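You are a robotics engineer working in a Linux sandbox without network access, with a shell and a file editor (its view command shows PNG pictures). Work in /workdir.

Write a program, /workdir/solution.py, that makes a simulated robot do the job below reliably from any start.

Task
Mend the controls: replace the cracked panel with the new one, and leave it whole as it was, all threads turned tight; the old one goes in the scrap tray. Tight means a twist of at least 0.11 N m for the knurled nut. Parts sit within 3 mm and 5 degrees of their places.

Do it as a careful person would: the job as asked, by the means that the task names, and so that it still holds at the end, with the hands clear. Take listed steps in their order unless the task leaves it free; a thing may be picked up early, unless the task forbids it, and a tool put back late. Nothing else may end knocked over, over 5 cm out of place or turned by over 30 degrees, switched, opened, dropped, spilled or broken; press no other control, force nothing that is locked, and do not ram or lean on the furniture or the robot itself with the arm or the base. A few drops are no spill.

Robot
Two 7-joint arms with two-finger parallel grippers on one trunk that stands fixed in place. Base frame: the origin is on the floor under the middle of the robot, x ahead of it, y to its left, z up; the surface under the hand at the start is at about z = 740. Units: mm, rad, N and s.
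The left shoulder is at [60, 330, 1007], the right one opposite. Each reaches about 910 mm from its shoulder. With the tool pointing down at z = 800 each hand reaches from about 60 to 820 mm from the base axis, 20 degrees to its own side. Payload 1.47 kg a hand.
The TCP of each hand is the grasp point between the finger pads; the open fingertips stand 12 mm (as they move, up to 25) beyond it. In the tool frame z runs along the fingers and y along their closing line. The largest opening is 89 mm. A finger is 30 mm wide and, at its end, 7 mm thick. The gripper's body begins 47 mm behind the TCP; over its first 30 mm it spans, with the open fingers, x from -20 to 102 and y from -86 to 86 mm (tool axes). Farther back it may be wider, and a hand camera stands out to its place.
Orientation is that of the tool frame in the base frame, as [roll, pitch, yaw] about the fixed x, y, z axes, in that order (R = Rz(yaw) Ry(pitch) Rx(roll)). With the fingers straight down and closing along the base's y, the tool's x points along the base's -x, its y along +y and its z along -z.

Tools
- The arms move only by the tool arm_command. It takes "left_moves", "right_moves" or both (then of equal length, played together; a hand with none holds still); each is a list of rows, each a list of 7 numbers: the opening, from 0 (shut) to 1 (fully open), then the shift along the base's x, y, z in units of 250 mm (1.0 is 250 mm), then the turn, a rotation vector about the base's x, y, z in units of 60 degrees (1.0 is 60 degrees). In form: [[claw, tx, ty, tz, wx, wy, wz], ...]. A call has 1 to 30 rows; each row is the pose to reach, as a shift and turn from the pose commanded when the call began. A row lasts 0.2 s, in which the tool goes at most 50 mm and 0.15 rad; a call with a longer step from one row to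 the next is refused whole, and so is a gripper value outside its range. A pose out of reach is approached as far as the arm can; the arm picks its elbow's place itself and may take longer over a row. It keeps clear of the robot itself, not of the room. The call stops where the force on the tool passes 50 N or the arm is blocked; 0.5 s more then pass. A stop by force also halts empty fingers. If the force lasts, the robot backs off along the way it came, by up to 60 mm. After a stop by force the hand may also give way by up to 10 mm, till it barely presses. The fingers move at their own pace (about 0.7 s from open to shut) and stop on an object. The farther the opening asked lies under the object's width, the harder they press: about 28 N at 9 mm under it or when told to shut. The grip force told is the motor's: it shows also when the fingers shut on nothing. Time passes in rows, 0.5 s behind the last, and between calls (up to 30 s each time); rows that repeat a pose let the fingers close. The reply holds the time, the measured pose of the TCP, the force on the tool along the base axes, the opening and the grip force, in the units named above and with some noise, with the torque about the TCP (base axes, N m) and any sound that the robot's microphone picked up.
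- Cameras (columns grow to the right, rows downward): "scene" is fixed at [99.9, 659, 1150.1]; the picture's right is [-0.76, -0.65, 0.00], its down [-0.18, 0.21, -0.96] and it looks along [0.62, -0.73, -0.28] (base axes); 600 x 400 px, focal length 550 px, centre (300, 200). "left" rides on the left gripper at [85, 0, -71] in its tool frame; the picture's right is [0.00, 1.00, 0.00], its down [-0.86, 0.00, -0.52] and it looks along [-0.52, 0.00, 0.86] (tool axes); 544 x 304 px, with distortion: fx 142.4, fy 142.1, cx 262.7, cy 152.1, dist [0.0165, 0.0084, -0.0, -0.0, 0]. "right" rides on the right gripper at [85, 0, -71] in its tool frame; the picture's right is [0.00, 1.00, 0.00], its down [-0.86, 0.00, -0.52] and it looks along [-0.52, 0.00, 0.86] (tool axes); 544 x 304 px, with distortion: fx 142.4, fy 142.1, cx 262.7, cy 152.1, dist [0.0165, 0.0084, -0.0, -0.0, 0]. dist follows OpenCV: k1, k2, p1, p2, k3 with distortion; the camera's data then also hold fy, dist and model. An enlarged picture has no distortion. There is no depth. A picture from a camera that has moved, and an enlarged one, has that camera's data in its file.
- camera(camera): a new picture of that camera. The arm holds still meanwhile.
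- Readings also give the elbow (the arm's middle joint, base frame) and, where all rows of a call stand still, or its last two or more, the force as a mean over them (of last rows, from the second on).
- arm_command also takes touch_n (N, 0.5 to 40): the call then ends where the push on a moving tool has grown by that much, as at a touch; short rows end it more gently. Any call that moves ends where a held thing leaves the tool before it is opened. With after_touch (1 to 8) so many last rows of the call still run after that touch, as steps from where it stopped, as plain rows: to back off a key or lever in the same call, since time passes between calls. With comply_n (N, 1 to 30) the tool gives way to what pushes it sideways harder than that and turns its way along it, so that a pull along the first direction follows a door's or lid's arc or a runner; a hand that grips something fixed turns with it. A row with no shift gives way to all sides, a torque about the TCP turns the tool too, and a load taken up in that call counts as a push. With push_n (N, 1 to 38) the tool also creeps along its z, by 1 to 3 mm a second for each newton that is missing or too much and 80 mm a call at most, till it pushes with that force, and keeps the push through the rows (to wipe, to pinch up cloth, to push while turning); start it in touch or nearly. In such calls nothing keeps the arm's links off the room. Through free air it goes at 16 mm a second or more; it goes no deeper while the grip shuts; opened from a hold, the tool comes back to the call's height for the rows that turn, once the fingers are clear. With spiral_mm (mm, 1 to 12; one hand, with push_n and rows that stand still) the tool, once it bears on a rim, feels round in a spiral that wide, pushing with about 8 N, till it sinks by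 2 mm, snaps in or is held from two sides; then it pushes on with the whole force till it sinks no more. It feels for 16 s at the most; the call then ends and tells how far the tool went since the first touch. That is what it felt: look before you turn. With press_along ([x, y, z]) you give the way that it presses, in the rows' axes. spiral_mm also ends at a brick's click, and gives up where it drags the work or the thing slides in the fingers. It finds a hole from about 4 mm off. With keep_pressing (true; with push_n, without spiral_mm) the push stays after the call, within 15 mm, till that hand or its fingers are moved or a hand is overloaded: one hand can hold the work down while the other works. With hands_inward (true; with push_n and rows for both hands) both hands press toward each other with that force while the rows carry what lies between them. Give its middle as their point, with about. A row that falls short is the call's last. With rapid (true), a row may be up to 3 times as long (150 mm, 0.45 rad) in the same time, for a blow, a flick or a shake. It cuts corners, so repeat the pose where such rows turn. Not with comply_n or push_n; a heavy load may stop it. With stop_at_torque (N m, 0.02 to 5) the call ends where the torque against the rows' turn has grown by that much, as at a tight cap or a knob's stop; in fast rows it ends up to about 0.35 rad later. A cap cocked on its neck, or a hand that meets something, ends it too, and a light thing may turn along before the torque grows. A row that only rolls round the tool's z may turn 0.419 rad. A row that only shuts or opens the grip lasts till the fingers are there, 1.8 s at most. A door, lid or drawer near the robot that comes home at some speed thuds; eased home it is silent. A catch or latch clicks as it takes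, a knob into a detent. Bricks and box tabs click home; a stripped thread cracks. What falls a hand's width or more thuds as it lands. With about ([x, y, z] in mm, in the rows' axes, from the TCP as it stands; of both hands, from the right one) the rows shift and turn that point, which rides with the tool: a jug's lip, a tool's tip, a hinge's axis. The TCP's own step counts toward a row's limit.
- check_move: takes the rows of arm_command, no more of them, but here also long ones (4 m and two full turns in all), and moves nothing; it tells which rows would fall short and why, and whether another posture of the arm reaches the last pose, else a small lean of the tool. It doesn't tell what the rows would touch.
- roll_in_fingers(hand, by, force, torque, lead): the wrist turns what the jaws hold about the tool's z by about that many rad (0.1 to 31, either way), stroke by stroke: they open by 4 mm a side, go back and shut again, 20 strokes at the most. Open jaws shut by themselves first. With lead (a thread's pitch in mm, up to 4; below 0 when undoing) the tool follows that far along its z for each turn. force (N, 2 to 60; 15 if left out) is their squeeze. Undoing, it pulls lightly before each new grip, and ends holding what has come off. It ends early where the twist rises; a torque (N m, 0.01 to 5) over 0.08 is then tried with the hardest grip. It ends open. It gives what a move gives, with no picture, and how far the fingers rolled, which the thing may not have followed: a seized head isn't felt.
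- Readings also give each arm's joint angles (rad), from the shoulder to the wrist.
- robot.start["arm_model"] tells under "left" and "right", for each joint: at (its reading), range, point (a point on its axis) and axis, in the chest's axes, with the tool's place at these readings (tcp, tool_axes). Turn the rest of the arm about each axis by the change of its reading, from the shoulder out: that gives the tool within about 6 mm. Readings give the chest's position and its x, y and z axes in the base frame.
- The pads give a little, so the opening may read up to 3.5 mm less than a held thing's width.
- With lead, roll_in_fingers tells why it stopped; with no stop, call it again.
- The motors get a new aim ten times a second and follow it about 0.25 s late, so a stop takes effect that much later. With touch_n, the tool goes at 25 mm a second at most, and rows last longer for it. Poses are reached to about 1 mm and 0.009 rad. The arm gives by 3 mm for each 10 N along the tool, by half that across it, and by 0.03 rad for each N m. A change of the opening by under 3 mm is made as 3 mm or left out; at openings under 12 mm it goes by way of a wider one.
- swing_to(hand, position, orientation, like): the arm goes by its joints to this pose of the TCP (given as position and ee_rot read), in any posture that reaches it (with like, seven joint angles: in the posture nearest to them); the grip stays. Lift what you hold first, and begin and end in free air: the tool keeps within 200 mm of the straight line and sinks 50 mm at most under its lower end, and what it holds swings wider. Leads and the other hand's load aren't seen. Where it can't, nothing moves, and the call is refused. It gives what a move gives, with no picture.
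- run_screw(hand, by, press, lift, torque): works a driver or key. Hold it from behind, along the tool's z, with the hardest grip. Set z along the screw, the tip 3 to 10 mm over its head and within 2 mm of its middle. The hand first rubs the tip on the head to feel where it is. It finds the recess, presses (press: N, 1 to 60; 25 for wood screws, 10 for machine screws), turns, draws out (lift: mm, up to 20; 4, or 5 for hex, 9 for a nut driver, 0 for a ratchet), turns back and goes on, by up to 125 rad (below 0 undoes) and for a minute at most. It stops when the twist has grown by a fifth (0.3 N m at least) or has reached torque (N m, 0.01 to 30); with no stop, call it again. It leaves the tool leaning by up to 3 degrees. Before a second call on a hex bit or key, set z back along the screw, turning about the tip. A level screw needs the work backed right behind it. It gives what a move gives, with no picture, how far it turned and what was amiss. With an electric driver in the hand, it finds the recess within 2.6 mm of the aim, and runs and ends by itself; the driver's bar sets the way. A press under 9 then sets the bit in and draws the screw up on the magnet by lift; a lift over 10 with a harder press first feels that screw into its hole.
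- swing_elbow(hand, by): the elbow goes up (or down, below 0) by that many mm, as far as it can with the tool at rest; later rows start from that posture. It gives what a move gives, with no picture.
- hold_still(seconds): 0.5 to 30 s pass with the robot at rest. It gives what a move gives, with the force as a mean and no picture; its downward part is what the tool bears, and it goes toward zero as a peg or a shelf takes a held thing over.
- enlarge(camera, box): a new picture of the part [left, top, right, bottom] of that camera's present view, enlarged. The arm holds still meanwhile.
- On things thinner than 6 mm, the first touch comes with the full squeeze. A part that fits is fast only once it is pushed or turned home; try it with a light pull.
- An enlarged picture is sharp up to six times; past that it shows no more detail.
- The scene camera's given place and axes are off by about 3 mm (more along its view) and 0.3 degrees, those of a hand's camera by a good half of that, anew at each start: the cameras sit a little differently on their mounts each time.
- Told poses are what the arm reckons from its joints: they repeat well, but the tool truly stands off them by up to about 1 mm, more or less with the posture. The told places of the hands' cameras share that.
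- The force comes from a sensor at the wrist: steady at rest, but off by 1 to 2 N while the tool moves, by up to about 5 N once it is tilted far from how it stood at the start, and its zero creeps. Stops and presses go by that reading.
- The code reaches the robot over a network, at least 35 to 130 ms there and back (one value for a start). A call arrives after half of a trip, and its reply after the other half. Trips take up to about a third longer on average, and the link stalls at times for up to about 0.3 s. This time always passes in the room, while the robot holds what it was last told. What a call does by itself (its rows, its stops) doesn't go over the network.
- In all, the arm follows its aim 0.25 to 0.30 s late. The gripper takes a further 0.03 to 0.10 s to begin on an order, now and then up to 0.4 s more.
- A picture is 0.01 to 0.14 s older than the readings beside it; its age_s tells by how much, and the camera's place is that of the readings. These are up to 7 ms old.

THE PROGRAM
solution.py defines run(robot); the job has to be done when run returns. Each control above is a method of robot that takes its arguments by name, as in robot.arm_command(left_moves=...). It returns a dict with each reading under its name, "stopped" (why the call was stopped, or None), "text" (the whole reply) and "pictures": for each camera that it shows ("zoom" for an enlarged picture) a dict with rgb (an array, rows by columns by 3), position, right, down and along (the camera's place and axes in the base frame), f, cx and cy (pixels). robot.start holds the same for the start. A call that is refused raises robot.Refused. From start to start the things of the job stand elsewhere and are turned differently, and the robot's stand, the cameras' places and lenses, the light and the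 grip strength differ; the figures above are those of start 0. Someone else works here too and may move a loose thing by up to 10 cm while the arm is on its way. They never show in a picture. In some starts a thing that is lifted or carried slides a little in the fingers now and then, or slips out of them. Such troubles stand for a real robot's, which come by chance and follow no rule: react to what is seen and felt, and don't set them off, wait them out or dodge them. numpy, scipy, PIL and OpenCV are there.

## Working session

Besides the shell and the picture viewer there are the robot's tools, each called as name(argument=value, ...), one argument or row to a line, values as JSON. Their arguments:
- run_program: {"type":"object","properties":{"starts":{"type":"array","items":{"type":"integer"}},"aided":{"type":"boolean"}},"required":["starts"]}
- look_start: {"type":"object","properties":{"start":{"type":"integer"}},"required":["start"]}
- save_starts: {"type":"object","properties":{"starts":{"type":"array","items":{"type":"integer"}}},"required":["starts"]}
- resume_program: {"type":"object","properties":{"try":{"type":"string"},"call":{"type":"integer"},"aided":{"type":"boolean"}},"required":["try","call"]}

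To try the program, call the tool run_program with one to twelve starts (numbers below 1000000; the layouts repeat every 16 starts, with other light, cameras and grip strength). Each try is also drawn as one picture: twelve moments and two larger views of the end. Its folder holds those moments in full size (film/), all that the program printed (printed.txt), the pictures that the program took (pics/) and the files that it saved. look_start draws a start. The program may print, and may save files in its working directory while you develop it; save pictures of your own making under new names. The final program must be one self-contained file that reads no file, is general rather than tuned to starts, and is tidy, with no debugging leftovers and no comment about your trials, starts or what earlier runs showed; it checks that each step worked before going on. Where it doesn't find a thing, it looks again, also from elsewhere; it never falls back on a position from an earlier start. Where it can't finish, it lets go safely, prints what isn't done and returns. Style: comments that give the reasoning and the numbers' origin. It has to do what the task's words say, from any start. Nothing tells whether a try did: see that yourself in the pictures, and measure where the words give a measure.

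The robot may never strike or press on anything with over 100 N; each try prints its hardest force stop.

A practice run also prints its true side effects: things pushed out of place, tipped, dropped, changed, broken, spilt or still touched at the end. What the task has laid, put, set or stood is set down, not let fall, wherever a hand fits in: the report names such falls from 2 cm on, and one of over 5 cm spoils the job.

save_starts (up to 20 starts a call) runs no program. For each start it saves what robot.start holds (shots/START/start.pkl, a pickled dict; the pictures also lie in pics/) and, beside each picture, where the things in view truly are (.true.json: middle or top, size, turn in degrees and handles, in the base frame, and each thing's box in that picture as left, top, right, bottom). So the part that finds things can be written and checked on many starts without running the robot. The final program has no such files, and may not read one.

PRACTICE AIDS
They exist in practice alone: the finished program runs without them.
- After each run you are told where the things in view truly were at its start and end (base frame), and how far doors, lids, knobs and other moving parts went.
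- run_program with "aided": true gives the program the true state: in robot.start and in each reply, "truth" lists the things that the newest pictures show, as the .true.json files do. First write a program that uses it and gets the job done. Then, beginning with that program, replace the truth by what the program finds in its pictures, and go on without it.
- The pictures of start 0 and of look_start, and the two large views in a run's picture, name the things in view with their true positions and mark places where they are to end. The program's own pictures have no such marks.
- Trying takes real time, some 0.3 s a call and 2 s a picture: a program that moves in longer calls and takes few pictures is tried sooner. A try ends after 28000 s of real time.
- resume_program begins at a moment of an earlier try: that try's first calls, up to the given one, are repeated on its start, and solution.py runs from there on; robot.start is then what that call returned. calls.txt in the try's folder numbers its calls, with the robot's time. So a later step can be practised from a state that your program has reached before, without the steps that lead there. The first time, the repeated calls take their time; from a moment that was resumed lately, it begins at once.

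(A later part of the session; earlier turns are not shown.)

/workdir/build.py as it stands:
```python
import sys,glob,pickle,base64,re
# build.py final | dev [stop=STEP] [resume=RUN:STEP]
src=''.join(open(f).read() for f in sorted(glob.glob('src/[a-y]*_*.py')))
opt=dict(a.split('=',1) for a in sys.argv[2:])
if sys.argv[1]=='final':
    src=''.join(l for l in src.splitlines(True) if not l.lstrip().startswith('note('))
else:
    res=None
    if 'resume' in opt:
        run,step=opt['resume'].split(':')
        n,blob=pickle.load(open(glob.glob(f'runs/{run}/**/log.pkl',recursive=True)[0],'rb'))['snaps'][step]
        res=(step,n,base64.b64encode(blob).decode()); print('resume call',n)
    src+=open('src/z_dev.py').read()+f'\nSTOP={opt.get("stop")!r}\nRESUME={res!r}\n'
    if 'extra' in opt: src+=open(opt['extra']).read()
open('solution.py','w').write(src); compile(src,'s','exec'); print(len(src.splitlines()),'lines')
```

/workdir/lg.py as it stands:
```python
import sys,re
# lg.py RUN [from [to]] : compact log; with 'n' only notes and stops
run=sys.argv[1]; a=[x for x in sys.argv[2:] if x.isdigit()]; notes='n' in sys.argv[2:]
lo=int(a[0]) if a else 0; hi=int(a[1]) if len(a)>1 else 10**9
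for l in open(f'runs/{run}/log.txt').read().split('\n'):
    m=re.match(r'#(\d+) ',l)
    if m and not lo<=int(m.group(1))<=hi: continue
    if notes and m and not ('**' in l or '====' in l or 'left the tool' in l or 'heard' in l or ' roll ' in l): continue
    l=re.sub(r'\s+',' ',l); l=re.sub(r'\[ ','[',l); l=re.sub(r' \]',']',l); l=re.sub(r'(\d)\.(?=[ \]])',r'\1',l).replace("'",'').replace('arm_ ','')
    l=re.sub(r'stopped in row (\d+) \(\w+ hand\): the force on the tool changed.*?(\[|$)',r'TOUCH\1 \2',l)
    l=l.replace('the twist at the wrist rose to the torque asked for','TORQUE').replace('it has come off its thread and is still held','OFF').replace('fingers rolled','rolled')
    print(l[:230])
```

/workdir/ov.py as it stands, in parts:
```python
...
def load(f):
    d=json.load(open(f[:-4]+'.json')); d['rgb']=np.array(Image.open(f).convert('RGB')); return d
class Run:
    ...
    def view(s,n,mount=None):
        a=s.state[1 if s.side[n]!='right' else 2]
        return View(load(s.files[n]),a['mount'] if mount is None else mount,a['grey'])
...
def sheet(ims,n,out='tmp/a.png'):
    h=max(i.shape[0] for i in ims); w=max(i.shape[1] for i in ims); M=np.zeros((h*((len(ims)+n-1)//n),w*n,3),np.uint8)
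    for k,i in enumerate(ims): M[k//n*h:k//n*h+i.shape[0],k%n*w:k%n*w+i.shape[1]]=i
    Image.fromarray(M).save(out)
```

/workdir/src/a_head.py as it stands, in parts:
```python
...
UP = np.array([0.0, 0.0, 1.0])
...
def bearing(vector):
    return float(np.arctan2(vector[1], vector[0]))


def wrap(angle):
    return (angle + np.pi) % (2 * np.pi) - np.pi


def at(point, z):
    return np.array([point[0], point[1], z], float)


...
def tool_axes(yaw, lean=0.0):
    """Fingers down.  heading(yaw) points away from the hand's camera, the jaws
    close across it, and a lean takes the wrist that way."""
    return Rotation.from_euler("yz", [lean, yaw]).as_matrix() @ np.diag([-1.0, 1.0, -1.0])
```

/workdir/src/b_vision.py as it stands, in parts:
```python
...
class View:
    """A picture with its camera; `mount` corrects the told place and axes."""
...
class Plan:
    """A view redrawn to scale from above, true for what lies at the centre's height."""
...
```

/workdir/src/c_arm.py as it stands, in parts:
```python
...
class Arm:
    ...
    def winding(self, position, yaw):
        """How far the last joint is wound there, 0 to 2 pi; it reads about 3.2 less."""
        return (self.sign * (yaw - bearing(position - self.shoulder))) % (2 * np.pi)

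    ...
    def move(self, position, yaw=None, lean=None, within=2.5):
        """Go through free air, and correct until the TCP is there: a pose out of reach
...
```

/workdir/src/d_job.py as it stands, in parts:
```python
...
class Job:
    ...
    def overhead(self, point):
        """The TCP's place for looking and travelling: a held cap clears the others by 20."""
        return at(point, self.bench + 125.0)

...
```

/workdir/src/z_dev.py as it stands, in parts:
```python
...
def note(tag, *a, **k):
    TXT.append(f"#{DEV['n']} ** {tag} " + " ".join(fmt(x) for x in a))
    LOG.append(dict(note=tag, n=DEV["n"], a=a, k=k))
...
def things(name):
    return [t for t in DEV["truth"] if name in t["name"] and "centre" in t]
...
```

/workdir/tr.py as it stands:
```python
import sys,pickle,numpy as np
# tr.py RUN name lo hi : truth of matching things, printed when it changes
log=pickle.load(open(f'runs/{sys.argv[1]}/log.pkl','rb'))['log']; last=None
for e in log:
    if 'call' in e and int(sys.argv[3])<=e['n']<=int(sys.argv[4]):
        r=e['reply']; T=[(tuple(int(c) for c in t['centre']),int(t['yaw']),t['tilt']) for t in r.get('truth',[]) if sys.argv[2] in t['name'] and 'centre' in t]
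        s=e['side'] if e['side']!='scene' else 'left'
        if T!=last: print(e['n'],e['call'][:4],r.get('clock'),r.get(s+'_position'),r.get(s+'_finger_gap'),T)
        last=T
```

```bash
cd /workdir && for s in 7 14; do echo == $s; python lg.py 016_start$s n | grep -E "cap (on|spiral|pushed|top|pressed)|nut (on|spiral|rolled|tight)|panel [123]|tray" | cut -c1-130; done; echo; python lg.py 016_start3 276 292
```

```text
== 7
#157 ** tray truth [2 -1 8.12]
#160 ** tray [0.6 -0.1 0.82]
#192 ** panel 1 [0.02 0.36 12.02] [-0.2 0.8 -0.3] 
#193 ** panel 2 [0.42 -0.54 0.42] [-0.6 0.4 0.9] TOUCH16 
#210 ** nut on [0.18 0.22 -1.18] [-0.9 1.3 1.3] TOUCH17 
#216 ** nut rolled [0.78 0.22 -7.48] 35.75 TORQUE
#217 ** nut tight [1.08 0.42 -7.38] 0.017 TORQUE
#237 ** nut on [0.16 0.37 -0.68] [0.3 0.4 0.7] TOUCH18 
#241 ** nut rolled [-0.24 -0.83 -6.78] 35.75 TORQUE
#244 ** nut tight [-0.64 -0.23 -7.18] 0.017 TORQUE
#264 ** nut on [0.05 -0.07 -0.68] [-0.7 0.4 0.2] TOUCH17 
#272 ** nut rolled [-1.05 -1.17 -5.38] 35.75 TORQUE
#278 ** nut tight [-0.85 -0.27 -7.08] 0.017 TORQUE
#299 ** cap on [0.37 -0.54 11.62] [-1.1 0.8 0.8] TOUCH7 
#300 ** cap spiral [-0.63 -0.14 1.02] [-1 0.8 1.7] stopped in row 11 (left hand): it sank and bears again, or is held from two sid
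#301 ** cap pushed [-0.33 0.36 -0.58] [-3.9 3 19.8] True
#307 ** cap top [0.28 -0.72 -0.08] [-0.9 0.8 1.7] TOUCH19 
#327 ** cap on [0.21 -0.03 11.92] [-0.2 1 0.5] TOUCH6 
#328 ** cap spiral [0.51 0.07 1.72] [-0.9 1.3 2.1] stopped in row 11 (left hand): it sank and bears again, or is held from two sid
#329 ** cap pushed [0.41 0.67 0.52] [-3.1 1.9 20.7] True
#335 ** cap top [-0.12 -0.35 -0.08] [-0.7 0.9 1.5] TOUCH16 
#351 ** cap on [-0 -0.07 12.22] [-0.9 0.9 1.1] TOUCH7 
#352 ** cap spiral [-0.7 0.43 3.62] [-0.2 1.3 2.3] stopped in row 11 (left hand): it sank and bears again, or is held from two sid
#353 ** cap pushed [-0.9 0.43 -0.48] [-2.2 0.8 18] True
#359 ** cap top [0.16 -0.22 -0.48] [-1 0.9 1.7] TOUCH18 
== 14
#154 ** tray truth [2 -7 8.12]
#158 ** tray [0.2 0.4 0.82]
#193 ** panel 1 [0.34 -0.3 12.52] [-1.3 -1.5 -0.1] 
#194 ** panel 2 [0.24 -0.1 0.72] [-0.7 -0.8 0.5] TOUCH15 
#216 ** nut on [-0.52 0.62 -0.38] [-0.3 -0.3 0.3] TOUCH18 
#223 ** nut rolled [0.08 0.62 -5.58] 35.93 TORQUE
#226 ** nut tight [0.18 0.22 -6.78] 0.017 TORQUE
#245 ** nut on [0.51 0.11 -0.68] [0 -0.5 0.1] TOUCH17 
#251 ** nut rolled [-0.69 -0.79 -5.88] 35.93 TORQUE
#253 ** nut tight [0.11 0.31 -6.78] 0.017 TORQUE
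#269 ** nut on [0.59 -0.15 13.53] [0.4 -0.2 0] TOUCH4 
#270 ** nut spiral [-1.81 -0.05 2.23] [-5.5 -0.3 3.6] stopped in row 9 (left hand): it sank and bears again, or is held from two s
#278 ** nut rolled [-1.01 0.35 -5.77] 35.75 TORQUE
#280 ** nut tight [2.39 1.95 -7.37] 0.017 TORQUE
#302 ** cap on [0.01 -0.39 11.02] [-0.7 -0.4 0.2] TOUCH7 
#303 ** cap spiral [-1.29 0.51 0.72] [-0.5 -0.1 1.5] stopped in row 11 (left hand): it sank and bears again, or is held from two s
#304 ** cap pushed [-0.69 0.81 -2.98] [-2.6 1.8 18.9] True
#310 ** cap top [-0.32 -0.15 -0.18] [-0.4 -0.7 0.7] TOUCH18 
#335 ** cap on [0.35 0.4 11.02] [-0.5 -0.4 0.4] TOUCH8 
#336 ** cap spiral [-0.25 0.5 1.32] [-0.8 -0.4 1.6] stopped in row 11 (left hand): it sank and bears again, or is held from two si
#337 ** cap pushed [-0.25 0.7 -0.18] [-3.4 1.3 20.6] True
#343 ** cap top [0.1 0.22 -0.28] [-0.5 -0.7 0.7] TOUCH18 
#359 ** cap on [0.26 0.27 12.02] [-0.4 -0.3 0.3] TOUCH6 
#360 ** cap spiral [0.86 2.47 0.02] [-0.4 0 0.8] stopped in row 11 (left hand): it sank and bears again, or is held from two sides
#361 ** cap pushed [0.96 2.47 -0.78] [-1.9 0.9 19.1] False
#367 ** cap top [0.13 0.24 -0.18] [-0.5 -0.5 0.3] TOUCH17 

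#276 1310.2 l 20 [-0 -0 -19.16] {touch_n: 2.5} p=[572.3 197.3 831.5] yaw=-171.5 t=[7 3] f=[0 -1 1.5] gap=15.6 TOUCH9 
#276 ** nut on [0.16 0.59 9.36] [0 -1 1.5] TOUCH9 
#277 1315.0 l 9 [0 0 0] {push_n: 6, spiral_mm: 3} p=[570 196.8 818.5] yaw=-171.6 t=[4 6] f=[0.1 -1.2 1.3] gap=15.6 stopped in row 9 (left hand): it sank and bears again, or is held from two sides; the commanded pose is now the mea
#277 ** nut spiral [-2.14 0.09 -3.64] [0.1 -1.2 1.3] stopped in row 9 (left hand): it sank and bears again, or is held from two sides; the commanded pose is now the measured one
#278 1316.5 l 3 [0 0 0] p=[570 196.9 818.5] yaw=-171.6 t=[4 6] f=[-0.3 -1 1.1] gap=24.8 
#279 1318.0 l 4 [-0.51 -0.58 4.14] p=[569.7 196.3 822.5] yaw=-171.6 t=[0 -2] f=[-0.4 -1 0.8] gap=24.8 
#280 1380.1 roll l {by: 31.0, lead: 1.25, force: 20, torque: 0.16} p=[571.2 196.5 819.2] yaw=-31.4 t=[9 -8] f=[-0.5 -0.8 1] gap=24.8 [rolled: 19.548, strokes: 7]
#281 1381.5 l 4 [-1.71 -0.18 -0.05] p=[569.8 196.1 819.1] yaw=-31.4 t=[1 5] f=[-0.2 -0.8 1] gap=24.8 
#282 1461.2 roll l {by: 24.452, lead: 1.25, force: 20, torque: 0.16} p=[570.2 197.5 820.1] yaw=53.7 t=[-1 5] f=[0.2 -1.1 1.6] gap=4.4 the grip shut on nothing [rolled: 17.925, strokes: 7]
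#282 ** nut rolled [-1.94 0.79 -2.04] 35.47 the grip shut on nothing
#283 1462.6 l 4 [-0.71 -1.18 -5.16] p=[570.2 197.4 819.7] yaw=53.8 t=[0 6] f=[-3.4 2.8 11.5] gap=4.4 
#284 1464.1 l 4 [-0.71 -1.08 -4.76] p=[570.2 197.4 819.6] yaw=54.0 t=[2 5] f=[-6.6 7.8 21.4] gap=4.4 
#285 1465.6 l 4 [-0.71 -1.08 -4.66] p=[570.1 197.6 819.6] yaw=53.7 t=[7 -5] f=[-7.4 10.6 28.4] gap=4.4 
#286 1467.1 l 4 [-0.61 -1.28 -4.66] p=[572.7 192.6 819.7] yaw=53.7 t=[9 -5] f=[-3.9 6.6 34.2] gap=4.4 
#287 1468.5 l 4 [-3.21 3.72 -4.76] p=[572.7 192.7 819.7] yaw=53.3 t=[9 -7] f=[1.5 2.1 39.4] gap=4.4 
#288 1470.0 l 4 [-3.21 3.62 -4.76] p=[572.5 192.7 819.6] yaw=53.7 t=[15 -9] f=[7.6 -3.3 43.9] gap=4.4 
Traceback (most recent call last):
 File "solution.py", line 954, in run
 step()
 ~~~~^^
 File "solution.py", line 865, in <lambda>
 *[(f"fit nut {i}", lambda i=i: self.fit_nut(i)) for i in range(3)],
 ~~~~~~~~~~~~^^^
 File "solution.py", line 829, in fit_nut
 arm.move(self.post(index, PANEL_H + NUT.grip + 0.8), within=0.6)
 ~~~~~~~~^^^^^^^^^^^^^^^^^^^^^^^^^^^^^^^^^^^^^^^^^^^^^^^^^^^^^^^^
 File "solution.py", line 464, in move
 raise Unfinished(f"the {self.side} arm does not get to {np.round(position)}")
<run_path>.Unfinished: the left arm does not get to [569 196 815]

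#289 camera {camera: left}
#290 camera {camera: scene}
```

View /workdir/start0/pics/000_scene.png

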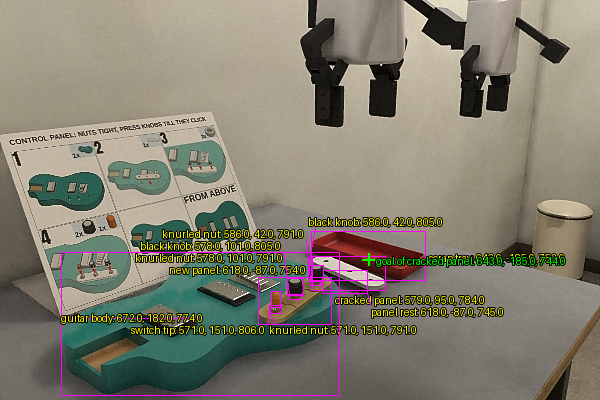

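```bash
cd /workdir && ls runs/016_start7 runs/016_start7/film; ls runs/016_start7/pics | wc -l; nproc; free -g
```

```text
runs/016_start7:
calls.txt
film
film.png
log.pkl
log.txt
pics
printed.txt
solution.py

runs/016_start7/film:
00_0s.png
01_31s.png
02_57s.png
03_83s.png
04_107s.png
05_136s.png
06_318s.png
07_526s.png
08_741s.png
09_952s.png
10_1326s.png
11_1573s.png
100
2
               total        used        free      shared  buff/cache   available
Mem:               3           0           3           0           0           3
Swap:              0           0           0
```

```bash
cd /workdir && cat > rolls.py <<'E'
import sys,glob,pickle,numpy as np
np.set_printoptions(precision=1,suppress=True)
for d in sorted(glob.glob(f'runs/{sys.argv[1]}'),key=lambda s:int(s.split('start')[1])):
    log=pickle.load(open(d+'/log.pkl','rb'))['log']; prev=None; out=[]
    for e in log:
        if 'call' not in e or 'left_position' not in e['reply']: continue
        r=e['reply']
        if e['call']=='roll_in_fingers':
            P=np.array(r['left_position'])
            def nz(r):
                T=[t for t in r.get('truth',[]) if 'nut' in t['name'] and 'centre' in t]
                T=[t for t in T if np.linalg.norm((t['centre']-P)[:2])<15]
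                return (T[0]['centre'][2]-3, np.round((P-T[0]['centre'])[:2],1)) if T else (None,None)
            st=(r['stopped'] or '')
            st='TQ' if 'torque' in st else 'OFF' if 'held' in st else 'NOTH' if 'nothing' in st else st[:30]
            z0,z1=nz(prev)[0],nz(r)[0]
            out.append(f"#{e['n']} {e['opts']['by']:.0f}>{r['fingers rolled']:.1f} z{prev['left_position'][2]:.1f}>{P[2]:.1f} n{z0}>{z1} g{r['left_finger_gap']:.0f} {st}")
        prev=r
    print(d[5:]); print('  '+' | '.join(out).replace('.0>','>').replace('.0 ',' '))
E
python rolls.py '016_start[1347]' ; python rolls.py '016_start1[34]'
```

```text
016_start1
  #78 -31>-15.2 z814.4>817.4 n788>791 g26  | #79 -31>-15.7 z817.4>820.2 n791>794 g25  | #81 -31>-9.4 z820.2>827.4 n794>802 g16 OFF | #97 -31>-15.4 z813.6>815.8 n788>791 g26  | #100 -31>-15.7 z815.9>818.6 n791>794 g25  | #101 -31>-9.4 z818.6>825.9 n794>801 g16 OFF | #119 -31>-15.4 z813.7>817.2 n788>791 g26  | #121 -31>-15.7 z817.3>820.3 n791>794 g25  | #123 -31>-9.4 z820.1>827.8 n794>802 g16 OFF | #204 31>19.5 z821.8>819.1 n796>792 g25  | #205 24>18 z819.1>819.9 n792>788 g6 NOTH | #212 2>2 z818.9>819.8 n788>788 g13 
016_start3
  #79 -31>-14.3 z814.8>817.7 n788>791 g26  | #82 -31>-15.7 z817.7>820.1 n791>794 g25  | #83 -31>-9.4 z820.1>826.3 n794>801 g16 OFF | #101 -31>-14.5 z814.1>816.7 n788>791 g26  | #104 -31>-12.6 z816.8>818.1 n791>794 g25  | #107 -31>-12.6 z818.2>825 n794>801 g16 OFF | #122 -31>-14.7 z814.5>817.3 n788>791 g26  | #124 -31>-15.7 z817.5>820.8 n791>794 g25  | #126 -31>-9.4 z820.8>827.3 n794>801 g16 OFF | #215 31>19.5 z822.4>819 n796>792 g25  | #219 24>18.2 z818.8>816.4 n792>788 g25 TQ | #222 2>0 z815.3>815.2 n788>788 g25 TQ | #251 31>19.5 z822.2>819.7 n796>792 g25  | #253 24>18.2 z819.3>816.6 n792>788 g25 TQ | #255 2>0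 z815.5>815.5 n788>788 g25 TQ | #280 31>19.5 z822.5>819.2 n796>792 g25  | #282 24>17.9 z819.1>820.1 n792>788 g4 NOTH
016_start4
  #74 -31>-17.5 z815.3>819.2 n788>792 g26  | #75 -31>-15.9 z819.2>822.5 n792>795 g25  | #78 -31>-6.1 z822.6>828.8 n795>801 g16 OFF
016_start7
  #80 -31>-15.2 z814.1>817.6 n788>791 g26  | #82 -31>-15.7 z817.6>821 n791>794 g26  | #84 -31>-9.4 z821.1>827.7 n794>801 g16 OFF | #100 -31>-15.4 z814.5>816.9 n788>791 g26  | #102 -31>-15.7 z816.9>820.7 n791>794 g25  | #103 -31>-9.4 z820.7>828.2 n794>802 g16 OFF | #123 -31>-15.4 z813.7>818.1 n788>791 g26  | #126 -31>-15.7 z818.2>821.6 n791>794 g26  | #128 -31>-9.4 z821.6>828.7 n794>801 g16 OFF | #214 31>19.5 z822.5>818.3 n796>792 g25  | #216 24>18.2 z819.3>814.8 n792>788 g25 TQ | #217 2>0 z814.8>814.9 n788>788 g25 TQ | #240 31>19.5 z822.5>819.5 n796>792 g25  | #241 24>18.2 z819.5>815.5 n792>788 g25 TQ | #244 2>0 z815.1>815.1 n788>788 g25 TQ | #268 31>19.5 z822.7>819.6 n796>792 g25  | #272 24>18.2 z819.8>816.9 n792>788 g25 TQ | #278 2>0 z814.8>815.2 n788>788 g25 TQ
016_start13
  #77 -31>-15.4 z814.4>818.9 n788>791 g26  | #79 -31>-12.4 z818.9>822 n791>794 g25  | #80 -31>-6.3 z822>826.9 n794>795 g6 NOTH | #83 -31>-15.8 z826.2>828.7 n795>795 g13  | #85 -31>-10.1 z828.8>829.1 n795>795 g13 
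016_start14
  #81 -31>-15.2 z814.7>817.5 n788>791 g26  | #82 -31>-15.7 z817.5>821.3 n791>794 g25  | #83 -31>-9.4 z821.3>828.3 n794>801 g16 OFF | #103 -31>-15.4 z815.1>818.4 n788>791 g26  | #106 -31>-15.7 z818.6>821.9 n791>794 g25  | #108 -31>-9.4 z821.7>829.5 n794>802 g16 OFF | #124 -31>-15.4 z814.8>818.2 n788>791 g26  | #127 -31>-15.7 z818>821.1 n791>794 g25  | #129 -31>-9.4 z821.1>827.7 n794>802 g16 OFF | #219 31>19.7 z822.9>818.5 n796>792 g25  | #223 24>18.2 z819.5>816.7 n792>788 g25 TQ | #226 2>0 z815.6>815.5 n788>788 g25 TQ | #249 31>19.7 z822.6>818.2 n796>792 g25  | #251 24>18.2 z819.5>816.4 n792>788 g25 TQ | #253 2>0 z815.6>815.5 n788>788 g25 TQ | #275 31>19.5 z822.9>818.7 n796>792 g25  | #278 24>18.2 z819.8>816.5 n792>788 g25 TQ | #280 2>0 z815.1>814.9 n788>788 g25 TQ
```

```bash
cd /workdir && python dist.py 016; python dist.py 015; for s in 5 11 2; do echo "== $s"; n=$(grep -n "left the tool" runs/016_start$s/log.txt | head -1 | sed 's/^[0-9]*:#\([0-9]*\).*/\1/'); python lg.py 016_start$s $((n-5)) $((n+1)) | cut -c1-200 | grep -v "^ \|Trace\|^$"; done
```

```text
016_start1 
016_start2 #147 LEFT-TOOL
016_start3 
016_start4 
016_start5 #124 LEFT-TOOL
016_start7 
016_start8 #220 slide knurled nut [-0. -0.  0.] tilt 10; #224 slide knurled nut [ 0. -0.  1.] tilt 5
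016_start10 
016_start11 #97 LEFT-TOOL
016_start12 #193 slide knurled nut [-0.  0.  0.] tilt 5; #202 slide knurled nut [-0.  1. -0.] tilt 0
016_start13 
016_start14 #132 slide knurled nut [-0. -1.  4.] tilt 0
015_start0 
015_start6 
015_start9 #202 slide knurled nut [0. 0. 1.] tilt 15
015_start15 
== 5
#119 614.9 roll l {by: -31.0, lead: -1.25, force: 25, torque: 0.5} p=[621.3 202.2 818.6] yaw=-1.4 t=[2 -4] f=[-0.1 0 -0.3] gap=26.0 [rolled: -15.533, strokes: 6]
#120 686.4 roll l {by: -31.0, lead: -1.25, force: 25, torque: 0.5} p=[621.1 202.1 822.9] yaw=-1.8 t=[5 1] f=[-0.1 -0.1 -0.4] gap=25.2 [rolled: -15.708, strokes: 6]
#121 729.6 roll l {by: -31.0, lead: -1.25, force: 25, torque: 0.5} p=[620.3 202.7 830.3] yaw=-1.7 t=[-2 4] f=[-0.1 -0.2 -0.6] gap=15.6 OFF [rolled: -9.425, strokes: 4]
#122 732.1 l 9 [0 0 18] p=[620.3 202.4 847.9] yaw=-1.7 t=[-2 4] f=[-0.4 -0.1 -0.6] gap=15.6 
#123 733.5 l 4 [0 0 17.08] p=[620.2 202.7 865] yaw=-1.7 t=[-2 4] f=[-0.1 -0.3 -0.3] gap=15.6 
#124 736.6 l 25 [-188.2 38.71 -0.02] p=[510.8 225.3 864.8] yaw=-95.7 t=[0 -2] f=[0.2 0.1 -0.5] gap=0.0 stopped in row 13 (left hand): the held thing left the tool; the commanded pose is now the measur
<run_path>.Lost
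#125 camera {camera: left}
== 11
#92 327.5 roll l {by: -31.0, lead: -1.25, force: 25, torque: 0.5} p=[585.1 44.6 828.9] yaw=-21.4 t=[-5 1] f=[0.8 -0.5 -0.1] gap=15.7 OFF [rolled: -9.425, strokes: 4]
#93 329.9 l 9 [0 0 18] p=[585.2 44.3 847.1] yaw=-21.4 t=[-5 1] f=[0.9 -0.7 -0.2] gap=15.7 
#94 331.3 l 4 [0 0 17.78] p=[584.7 44.8 864.6] yaw=-21.5 t=[-1 -1] f=[0.6 -0.8 -0.2] gap=15.7 
#95 336.5 l 23 [-157.63 -87.32 0.28] p=[428.1 -43 864.9] yaw=-171.8 t=[1 -4] f=[0.7 -0.5 0] gap=15.7 
#96 enlarge {camera: left, box: [217, 145, 307, 196]}
#96 ** held nut [0.57 -0.74 0] 0.447 [-0.55 -0.73 0.99] -3.82 0.476
#97 338.2 l 6 [-1.03 0.48 -88.62] p=[426.1 -43 776.1] yaw=-171.9 t=[2 4] f=[0.8 -0.6 0.2] gap=0.0 stopped in row 6 (left hand): the held thing left the tool; the commanded pose is now the measured one
<run_path>.Lost
#98 camera {camera: left}
== 2
#142 778.2 r 4 [0.24 -0.04 0.15] p=[527.8 49.1 804.5] yaw=-82.4 t=[-1 -0] f=[-0.1 0.1 0.1] gap=54.8 
#143 779.6 r 4 [0.29 -0.04 0.15] p=[528.8 49.6 804.6] yaw=-82.4 t=[-1 -0] f=[0 -0.1 0.1] gap=54.8 
#144 781.0 r 4 [-0.26 -0.32 0.1] p=[528 49.1 805.7] yaw=-82.4 t=[-1 -0] f=[-0.1 0 -0.2] gap=54.8 
#145 782.4 r 4 [0.18 -0.04 -0.51] p=[528.1 48.8 804.6] yaw=-82.4 t=[-1 -0] f=[-0.2 0.2 0] gap=54.8 
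#146 783.8 r 3 [0 0 0] {comply_n: 2} p=[528.6 48.9 804.9] yaw=-82.4 t=[-1 -0] f=[0 0 0.1] gap=42.0 
#147 786.5 r 17 [0 0 34] {comply_n: 2} p=[528.3 48.9 824.7] yaw=-82.3 t=[1 2] f=[-2.4 -1.4 2.6] gap=6.0 stopped in row 11 (right hand): the held thing left the tool; the commanded pose is now the meas
<run_path>.Lost
#148 camera {camera: left}
```

```bash
cd /workdir && cat > lastp.py <<'E'
import sys,glob
from PIL import Image
ims=[]
for r in sys.argv[1:]:
    fs=sorted(glob.glob(f'runs/{r}/pics/*.png'),key=lambda f:int(f.split('/')[-1].split('_')[0]))[-2:]
    ims+= [Image.open(f).convert('RGB') for f in fs]
M=Image.new('RGB',(1144,400*(len(ims)//2)))
for k,i in enumerate(ims): M.paste(i,(k%2*544,k//2*400))
M.save('tmp/a.png')
E
python lastp.py 016_start5 016_start11 016_start2; tail -5 runs/016_start5/printed.txt | cut -c1-300; python tr.py 016_start2 "cracked" 140 150; python tr.py 016_start5 "nut" 122 130 | cut -c1-300
```

```text
DEV FAIL undo nut 2 124 Lost()
140 arm_ 775.3 [528.2, 48.8, 805.6] 54.8 [((528, 48, 784), -83, 0)]
146 arm_ 783.8 [528.6, 48.9, 804.9] 42.0 [((529, 48, 784), -82, 0)]
147 arm_ 786.5 [528.3, 48.9, 824.7] 6.0 [((528, 48, 784), -83, 0)]
122 arm_ 732.1 [620.3, 202.4, 847.9] 15.6 [((620, 202, 823), 65, 1), ((430, 173, 743), -104, 0), ((439, 102, 743), -104, 0)]
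123 arm_ 733.5 [620.2, 202.7, 865.0] 15.6 [((621, 202, 840), 65, 1), ((430, 173, 743), -104, 0), ((439, 102, 743), -104, 0)]
124 arm_ 736.6 [510.8, 225.3, 864.8] 0.0 [((396, 179, 749), -175, 76), ((431, 173, 743), -105, 0), ((439, 102, 743), -104, 0)]
125 came None None None [((396, 182, 748), 176, 99), ((431, 173, 743), -105, 0), ((439, 102, 743), -104, 0)]
126 came None None None [((396, 181, 748), 179, 91), ((431, 173, 743), -105, 0), ((439, 102, 743), -104, 0)]
```

View /workdir/tmp/a.png

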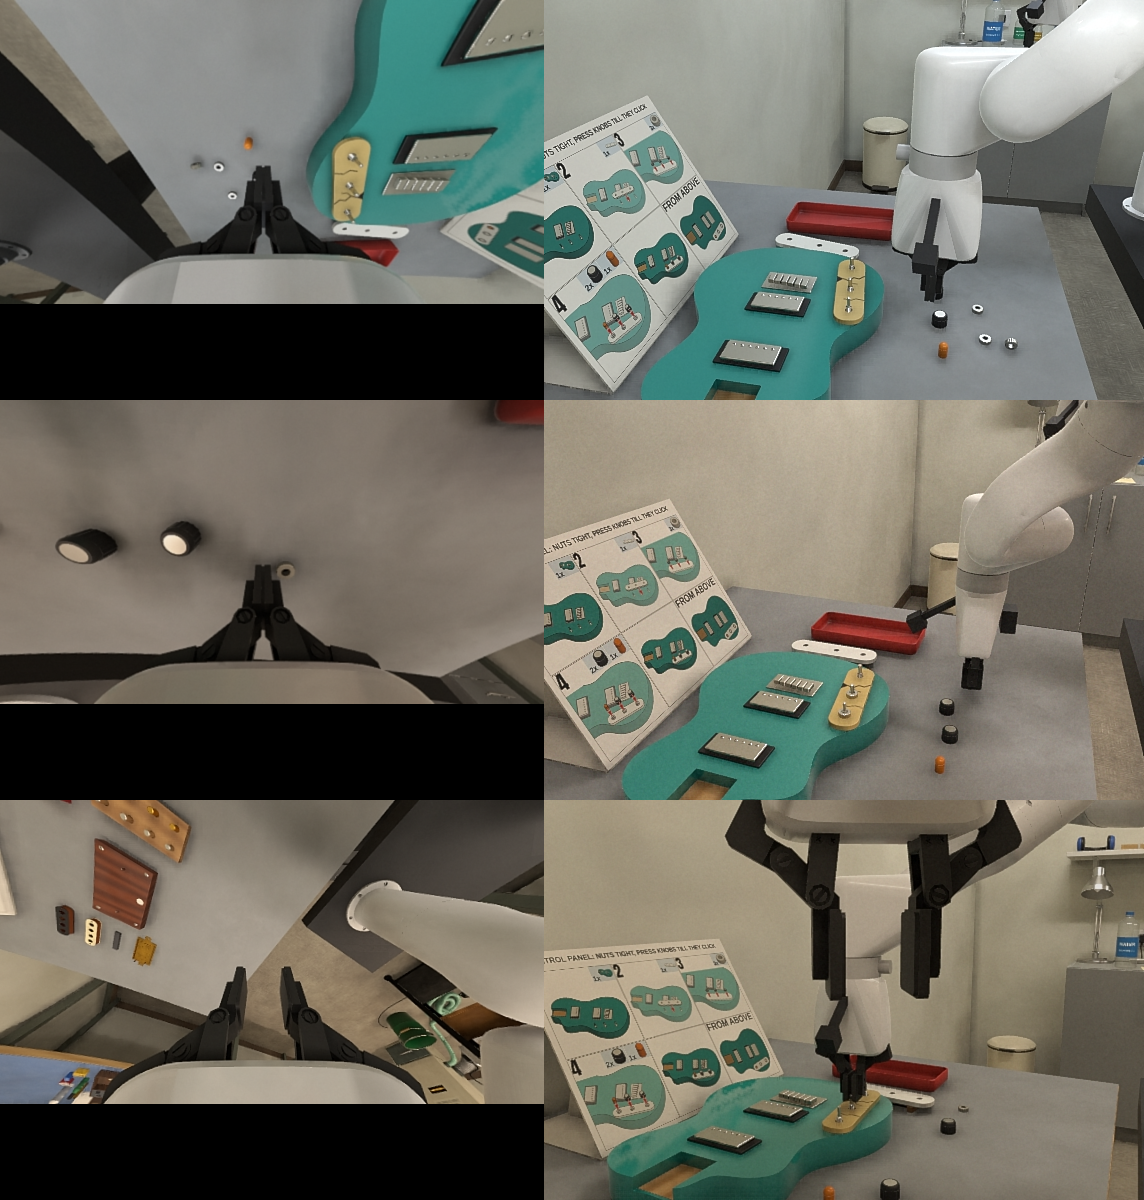

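```bash
cd /workdir && cat > t4.py <<'E'
from ov import *
ims=[]
for name in ['016_start7','016_start4','016_start14','016_start1']:
    R=Run(name); n=R.calls[0]['n']; v=R.view(n); j=R.state[0]
    P=Plan(v,at(j['middle'],740)+[0,40,0],330,1.2)
    ims.append(np.clip(P.rgb*130,0,255).astype(np.uint8).transpose(1,0,2)[::-1,::-1])
    print(name,j['middle'],[ (k[0][1],k[1],p[:2].round()) for k,p in j['parked'].items()])
sheet(ims,2)
E
python t4.py
```

```text
016_start7 [577.62  92.92 779.88] []
016_start4 [628.58 145.34 780.38] [('knob', 0, array([539., 297.])), ('knob', 1, array([499., 357.])), ('switch tip', 2, array([572., 363.]))]
016_start14 [524.17  90.06 779.88] []
016_start1 [578.96  94.36 779.28] [('knob', 0, array([456.,  19.])), ('knob', 1, array([416., -39.])), ('switch tip', 2, array([486., 247.])), ('nut', 1, array([425., 284.])), ('nut', 2, array([488., 318.]))]
```

View /workdir/tmp/a.png

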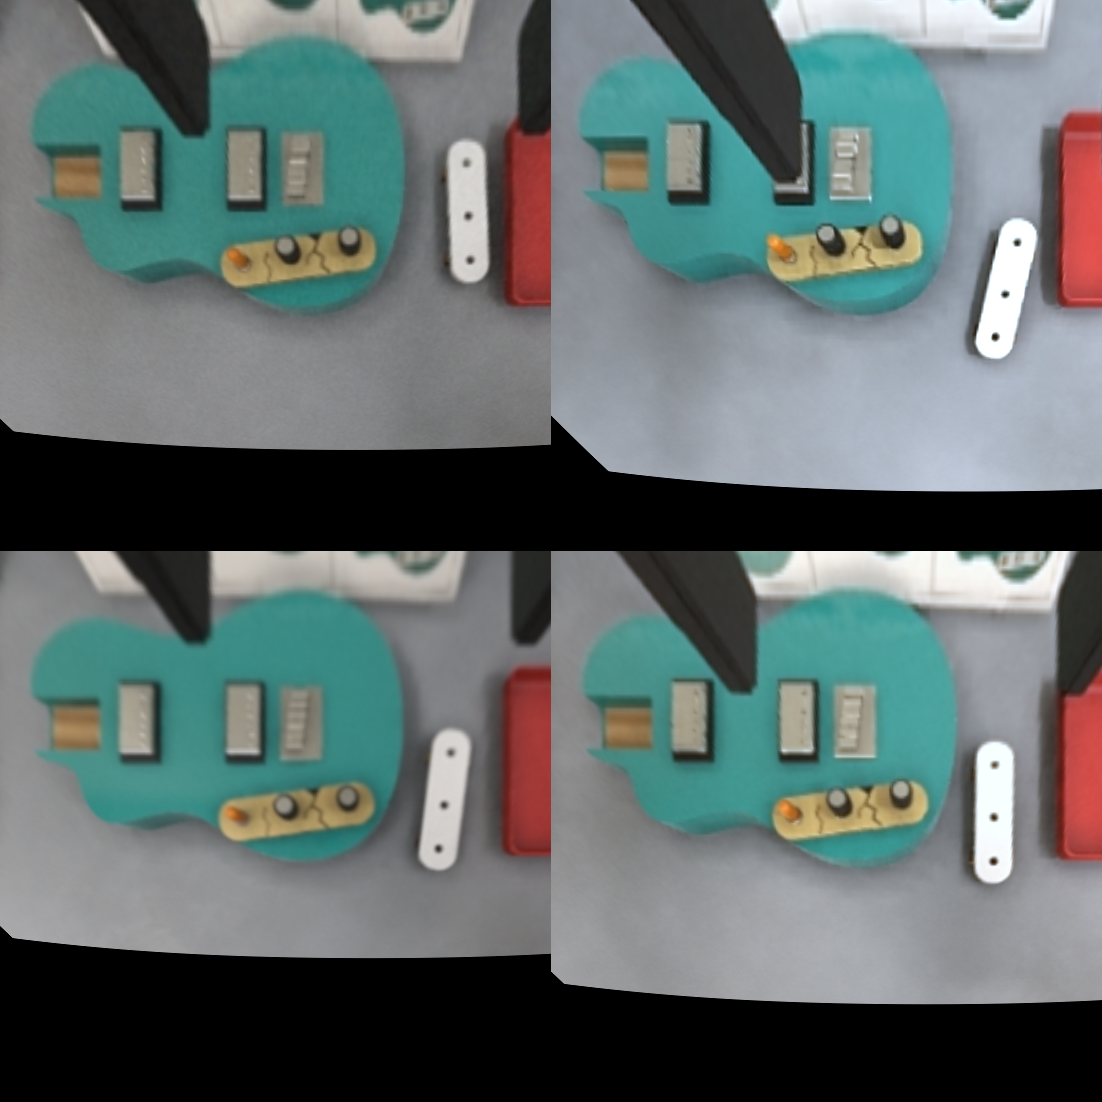

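```bash
cd /workdir && cat > t4.py <<'E'
from ov import *
ims=[]
for name in ['016_start7','016_start4','016_start14','016_start2','016_start5','016_start13']:
    R=Run(name); j=R.state[0]; v=View(load(f'runs/{name}/pics/000_left.png'),R.state[1]['mount'],R.state[1]['grey'])
    P=Plan(v,np.array([500,100,740.]),460,2.4)
    im=np.ascontiguousarray(np.clip(P.rgb*130,0,255).astype(np.uint8).transpose(1,0,2)[::-1,::-1])
    for x in (300,400,500): r=int((960-x)/2.4); im[r,::4]=(255,0,0)
    for y in (-200,0,200,400): r=int((560-y)/2.4); im[::4,r]=(255,0,0)
    ims.append(im)
sheet(ims,3)
E
python t4.py
```

```text
(no output)
```

View /workdir/tmp/a.png

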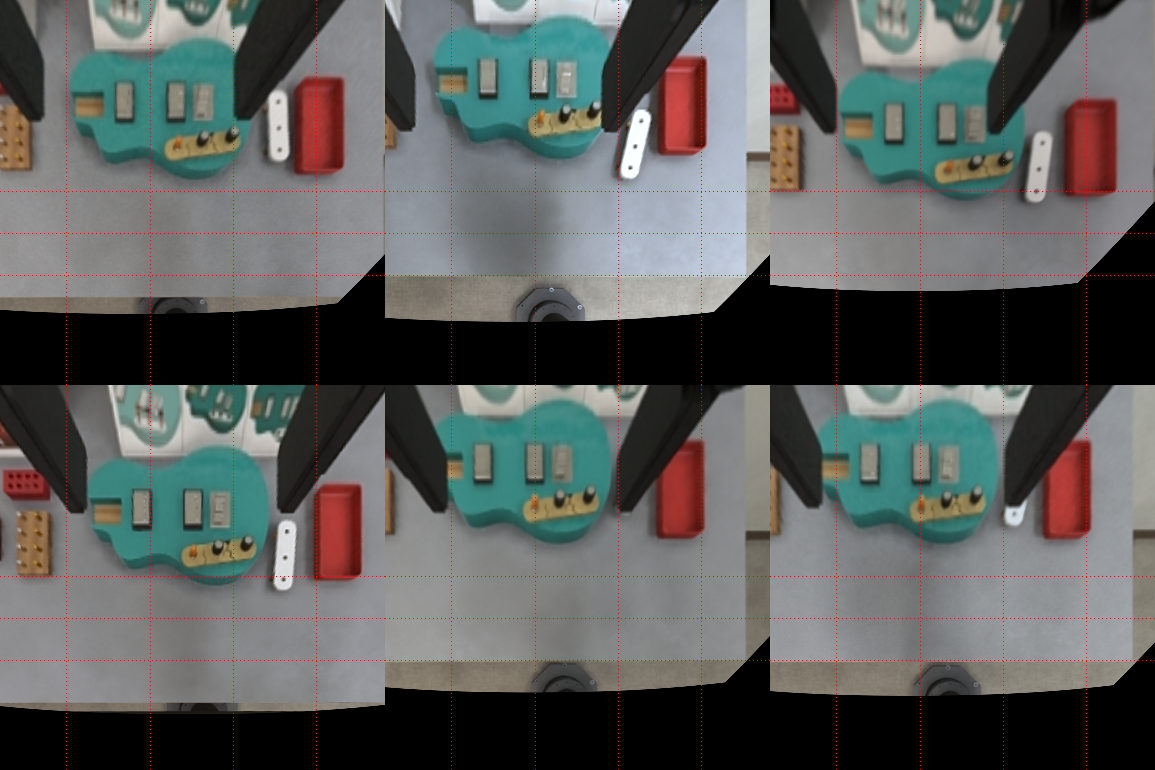

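```bash
cd /workdir
cat > x_lean.py <<'E'

def truth_of(name, near):
    T = things(name)
    return min(T, key=lambda t: np.linalg.norm(np.array(t["centre"]) - near)) if T else None
def x_step(self):
    arm = self.left; robot = arm.robot.robot
    arm.move(self.overhead(arm.position))
    first = True
    for spot in ([340, 320], [440, 320], [340, 450], [440, 450], [400, 150], [400, -50]):
        for deg in (90, 135, 180, -135, -90):
            res = []
            for lean in (58, -32):
                yaw = np.radians(deg); P = at(spot, 765)
                turn = arm.winding(P, yaw) - arm.winding(arm.position, arm.yaw) + wrap(bearing(P - arm.shoulder) - bearing(arm.position - arm.shoulder))
                rows = [[0.4, *((P + UP * 100 - arm.position) / 250 * s), *(UP * turn * s / (np.pi / 3))] for s in (0.5, 1)]
                R = Rotation.from_matrix(tool_axes(yaw, np.radians(lean)) @ arm.axes.T).as_rotvec()
                rows += [[0.4, *((P + UP * h - arm.position) / 250), *(R / (np.pi / 3))] for h in (100, 0)]
                try:
                    r = robot.check_move(left_moves=[[float(x) for x in row] for row in rows])
                except Exception as e:
                    r = dict(text="EXC " + str(e))
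                if first: note("keys", list(r.keys())); first = False
                res.append(r["text"][:230].replace("\n", "|"))
            note("check", spot, deg, *res)
Job.steps = lambda self: [("scrap", lambda: x_step(self))]
E
python build.py dev "resume=016_start7:scrap" extra=x_lean.py; head -c 600 runs/016_start7/calls.txt
```

```text
resume call 136
991 lines
1 4.4 s arm_command
2 7.1 s arm_command
3 7.2 s camera
4 8.9 s arm_command
5 14.5 s arm_command
6 16.4 s arm_command
7 18.2 s arm_command
8 21.8 s arm_command
9 23.6 s arm_command
10 25.2 s arm_command
11 30.9 s arm_command
12 32.3 s arm_command
13 32.4 s enlarge
14 34.0 s arm_command
15 34.1 s enlarge
16 37.8 s arm_command
17 37.9 s enlarge
18 41.6 s arm_command
19 41.6 s enlarge
20 43.3 s arm_command
21 43.4 s enlarge
22 47.1 s arm_command
23 47.2 s enlarge
24 50.9 s arm_command
25 52.5 s arm_command
26 52.6 s enlarge
27 54.4 s arm_command
28 55.9 s arm_command
29 57.5 s arm_command
30 58.9 
```

resume_program(
  try="016_start7",
  call=136,
  aided=true,
)

```text
start 7: the program ran to its end; ended at 764 s after 60 calls; force stops 0; side effects: none; picture: runs/017_start7/film.png
truly, at the start (base frame, mm): new panel middle [644.0, -91.0, 754.0], turned 2.0 degrees; knurled nut middle [571.0, 151.0, 791.0], turned -90.0 degrees; switch tip middle [571.0, 151.0, 806.0], turned -90.0 degrees; black knob middle [578.0, 101.0, 805.0], turned -90.0 degrees; knurled nut middle [586.0, 42.0, 791.0], turned -90.0 degrees; black knob middle [586.0, 42.0, 805.0], turned -90.0 degrees; cracked panel middle [579.0, 95.0, 784.0], turned -82.0 degrees; scrap tray top [643.0, -185.0, 744.0], turned -90.0 degrees; scrap tray middle [643.0, -185.0, 752.0], turned -90.0 degrees; panel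 rest middle [644.0, -91.0, 745.0], turned 2.0 degrees; guitar body middle [672.0, 182.0, 774.0], turned -90.0 degrees; gold pole piece middle [569.0, 502.0, 759.0], turned -90.0 degrees
truly, at the end (base frame, mm): new panel middle [644.0, -91.0, 754.0], turned 2.0 degrees; knurled nut middle [426.0, 284.0, 743.0], turned -105.0 degrees; switch tip middle [434.0, 164.0, 750.0], turned -90.0 degrees; knurled nut middle [468.0, 226.0, 743.0], turned -104.0 degrees; black knob middle [444.0, 94.0, 749.0], turned -106.0 degrees; knurled nut middle [436.0, -47.0, 743.0], turned -104.0 degrees; black knob middle [453.0, 22.0, 749.0], turned -90.0 degrees; cracked panel middle [579.0, 96.0, 784.0], turned -82.0 degrees; scrap tray top [643.0, -185.0, 744.0], turned -90.0 degrees; guitar body middle [672.0, 182.0, 774.0], turned -90.0 degrees; pole holder middle [623.0, 520.0, 747.0], turned 0.0 degrees; pickup cover middle [758.0, 535.0, 751.0], turned -90.0 degrees
DEV done scrap 136 0
```

```bash
cd /workdir && grep -E "keys|check" runs/017_start7/log.txt | sed 's/#136 \*\* //' | cut -c1-420 | head -8
```

```text
keys [stopped text every row is in reach truth pictures]
check [340 320] 90 every row is in reach every row is in reach
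check [340 320] 135 every row is in reach every row is in reach
check [340 320] 180 left hand would fall short: row 3, 4 (row 3: joint 4 at its end (1 is at the shoulder); short by 2.0 mm and 0.489 rad; no clear posture reaches the last pose from here; it does with the tool turned by [0.14, 0.0, 0.227] rad about  every row is in reach
check [340 320] -135 every row is in reach every row is in reach
check [340 320] -90 every row is in reach every row is in reach
check [440 320] 90 every row is in reach every row is in reach
check [440 320] 135 every row is in reach every row is in reach
```

```bash
cd /workdir && grep -E "check" runs/017_start7/log.txt | sed 's/#136 \*\* check//; s/every row is in reach/ok/g; s/left hand would fall short: //g' | cut -c1-110 | tail -n +8
```

```text
 [440 320] 180 ok ok
 [440 320] -135 ok ok
 [440 320] -90 ok ok
 [340 450] 90 ok ok
 [340 450] 135 ok ok
 [340 450] 180 ok ok
 [340 450] -135 row 4 (row 4: joint 7 at its end (1 is at the shoulder); short by 6.0 mm and 0.0 rad; no clear
 [340 450] -90 ok ok
 [440 450] 90 ok ok
 [440 450] 135 ok ok
 [440 450] 180 ok ok
 [440 450] -135 ok ok
 [440 450] -90 ok ok
 [400 150] 90 ok ok
 [400 150] 135 ok ok
 [400 150] 180 ok ok
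 [400 150] -135 ok ok
 [400 150] -90 ok ok
 [400 -50] 90 ok ok
 [400 -50] 135 ok ok
 [400 -50] 180 ok ok
 [400 -50] -135 ok ok
 [400 -50] -90 ok ok
```

```bash
cd /workdir && python - <<'E'
import glob,pickle,numpy as np
np.set_printoptions(precision=1,suppress=True,linewidth=200)
H={};K=[];C=[];S={}
for d in sorted(glob.glob('runs/016_start*')):
    log=pickle.load(open(d+'/log.pkl','rb'))['log']
    for e in log:
        if e.get('note')=='held': H.setdefault(e['a'][0],[]).append((round(e['a'][1][0],1),round(e['a'][2],2)))
        if e.get('note')=='holes in hand': K.append((np.round(e['a'][0][:2],1).tolist(),round(np.degrees(e['a'][1]),1),round(e['a'][3],2)))
        if e.get('note')=='calibrated': C.append((e['a'][1],round(e['a'][2],1),round(e['a'][3],2)))
        if e.get('note')=='set down': S.setdefault(e['a'][0],[]).append(round(e['a'][1][2],1))
        if e.get('note')=='grip': K.append(np.r_[e['a'][0][0],np.degrees(e['a'][0][1])].round().tolist())
for k,v in H.items(): v=np.array(v); print(k,len(v),'x',np.sort(v[:,0]),'score min',np.sort(v[:,1])[:6]*100)
print(str(K).replace('np.float64','')); print(str(C).replace('np.float64',''))
for k,v in S.items(): print(k,np.sort(v))
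E
```

```text
knob 28 x [-0.7 -0.6 -0.6 -0.6 -0.3 -0.3 -0.2 -0.1 -0.1 -0.1 -0.1  0.1  0.1  0.2  0.3  0.4  0.4  0.5  0.5  0.5  0.6  0.6  0.7  0.8  0.8  0.8  1.6  1.7] score min [77. 82. 83. 84. 84. 84.]
switch tip 14 x [-0.7 -0.6 -0.6 -0.5 -0.4 -0.4 -0.4 -0.1 -0.1  0.1  0.1  0.2  0.2  0.8] score min [77. 78. 79. 80. 80. 81.]
nut 44 x [-3.2 -2.7 -2.5 -1.9 -1.6 -1.4 -1.3 -1.3 -1.2 -1.2 -1.1 -1.  -0.9 -0.7 -0.7 -0.6 -0.6 -0.4 -0.2 -0.2 -0.2 -0.1 -0.1 -0.1 -0.1 -0.1 -0.1  0.  -0.   0.1  0.2  0.3  0.3  0.5  0.5  0.6  1.   1.2  1.3
  1.5  1.5  2.   2.1  2.8] score min [30. 31. 35. 36. 36. 37.]
[[0.0, 0.0], [0.0, 0.0], [0.0, 0.0], ([-0.2, -0.4], (0.2), 0.72), [0.0, 0.0], [0.0, 0.0], [0.0, 0.0], ([-0.3, -2.2], (0.1), 0.68), [0.0, 0.0], [15.0, 5.0], [15.0, 5.0], ([-0.2, -1.6], (-0.2), 0.6), [0.0, 0.0], [0.0, 0.0], [0.0, 0.0], ([-0.1, -0.9], (-0.2), 0.78), [0.0, 0.0], [-15.0, 0.0], [0.0, 0.0], [0.0, 0.0], ([-0.2, -1.5], (0.2), 0.7), [0.0, 0.0], [30.0, 0.0], [30.0, 0.0], ([-0.4, -1.7], (0.5), 0.57), [0.0, 0.0], [15.0, 10.0], [15.0, 10.0], ([-0.6, -1.2], (-0.2), 0.74)]
[(12, (4.2), 0.12), (12, (7.8), 0.05), (12, (5.9), 0.01), (12, (8.4), 0.06), (12, (2.0), 0.08), (12, (8.6), 0.04), (12, (3.6), 0.04), (12, (6.2), 0.02), (12, (6.7), 0.03), (12, (7.3), 0.01), (12, (5.4), 0.04), (12, (8.3), 0.1)]
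knob [28.2 28.3 28.3 28.3 28.3 28.3 28.4 28.4 28.5 28.5 28.8 28.8 28.8 28.8 28.9 28.9 29.  29.1 29.1 29.1 29.3 29.3 29.5 29.5]
switch tip [28.2 28.2 28.2 28.2 28.4 28.5 28.6 28.7 28.7 29.  29.2 29.4]
nut [25.6 25.6 25.8 25.8 26.1 26.2 26.2 26.7 26.7 26.9 27.  27.2 27.2 27.3 27.3 27.4 27.5 27.6 27.6 27.7 27.9 28.2 28.4 28.6 29.1 29.2]
```

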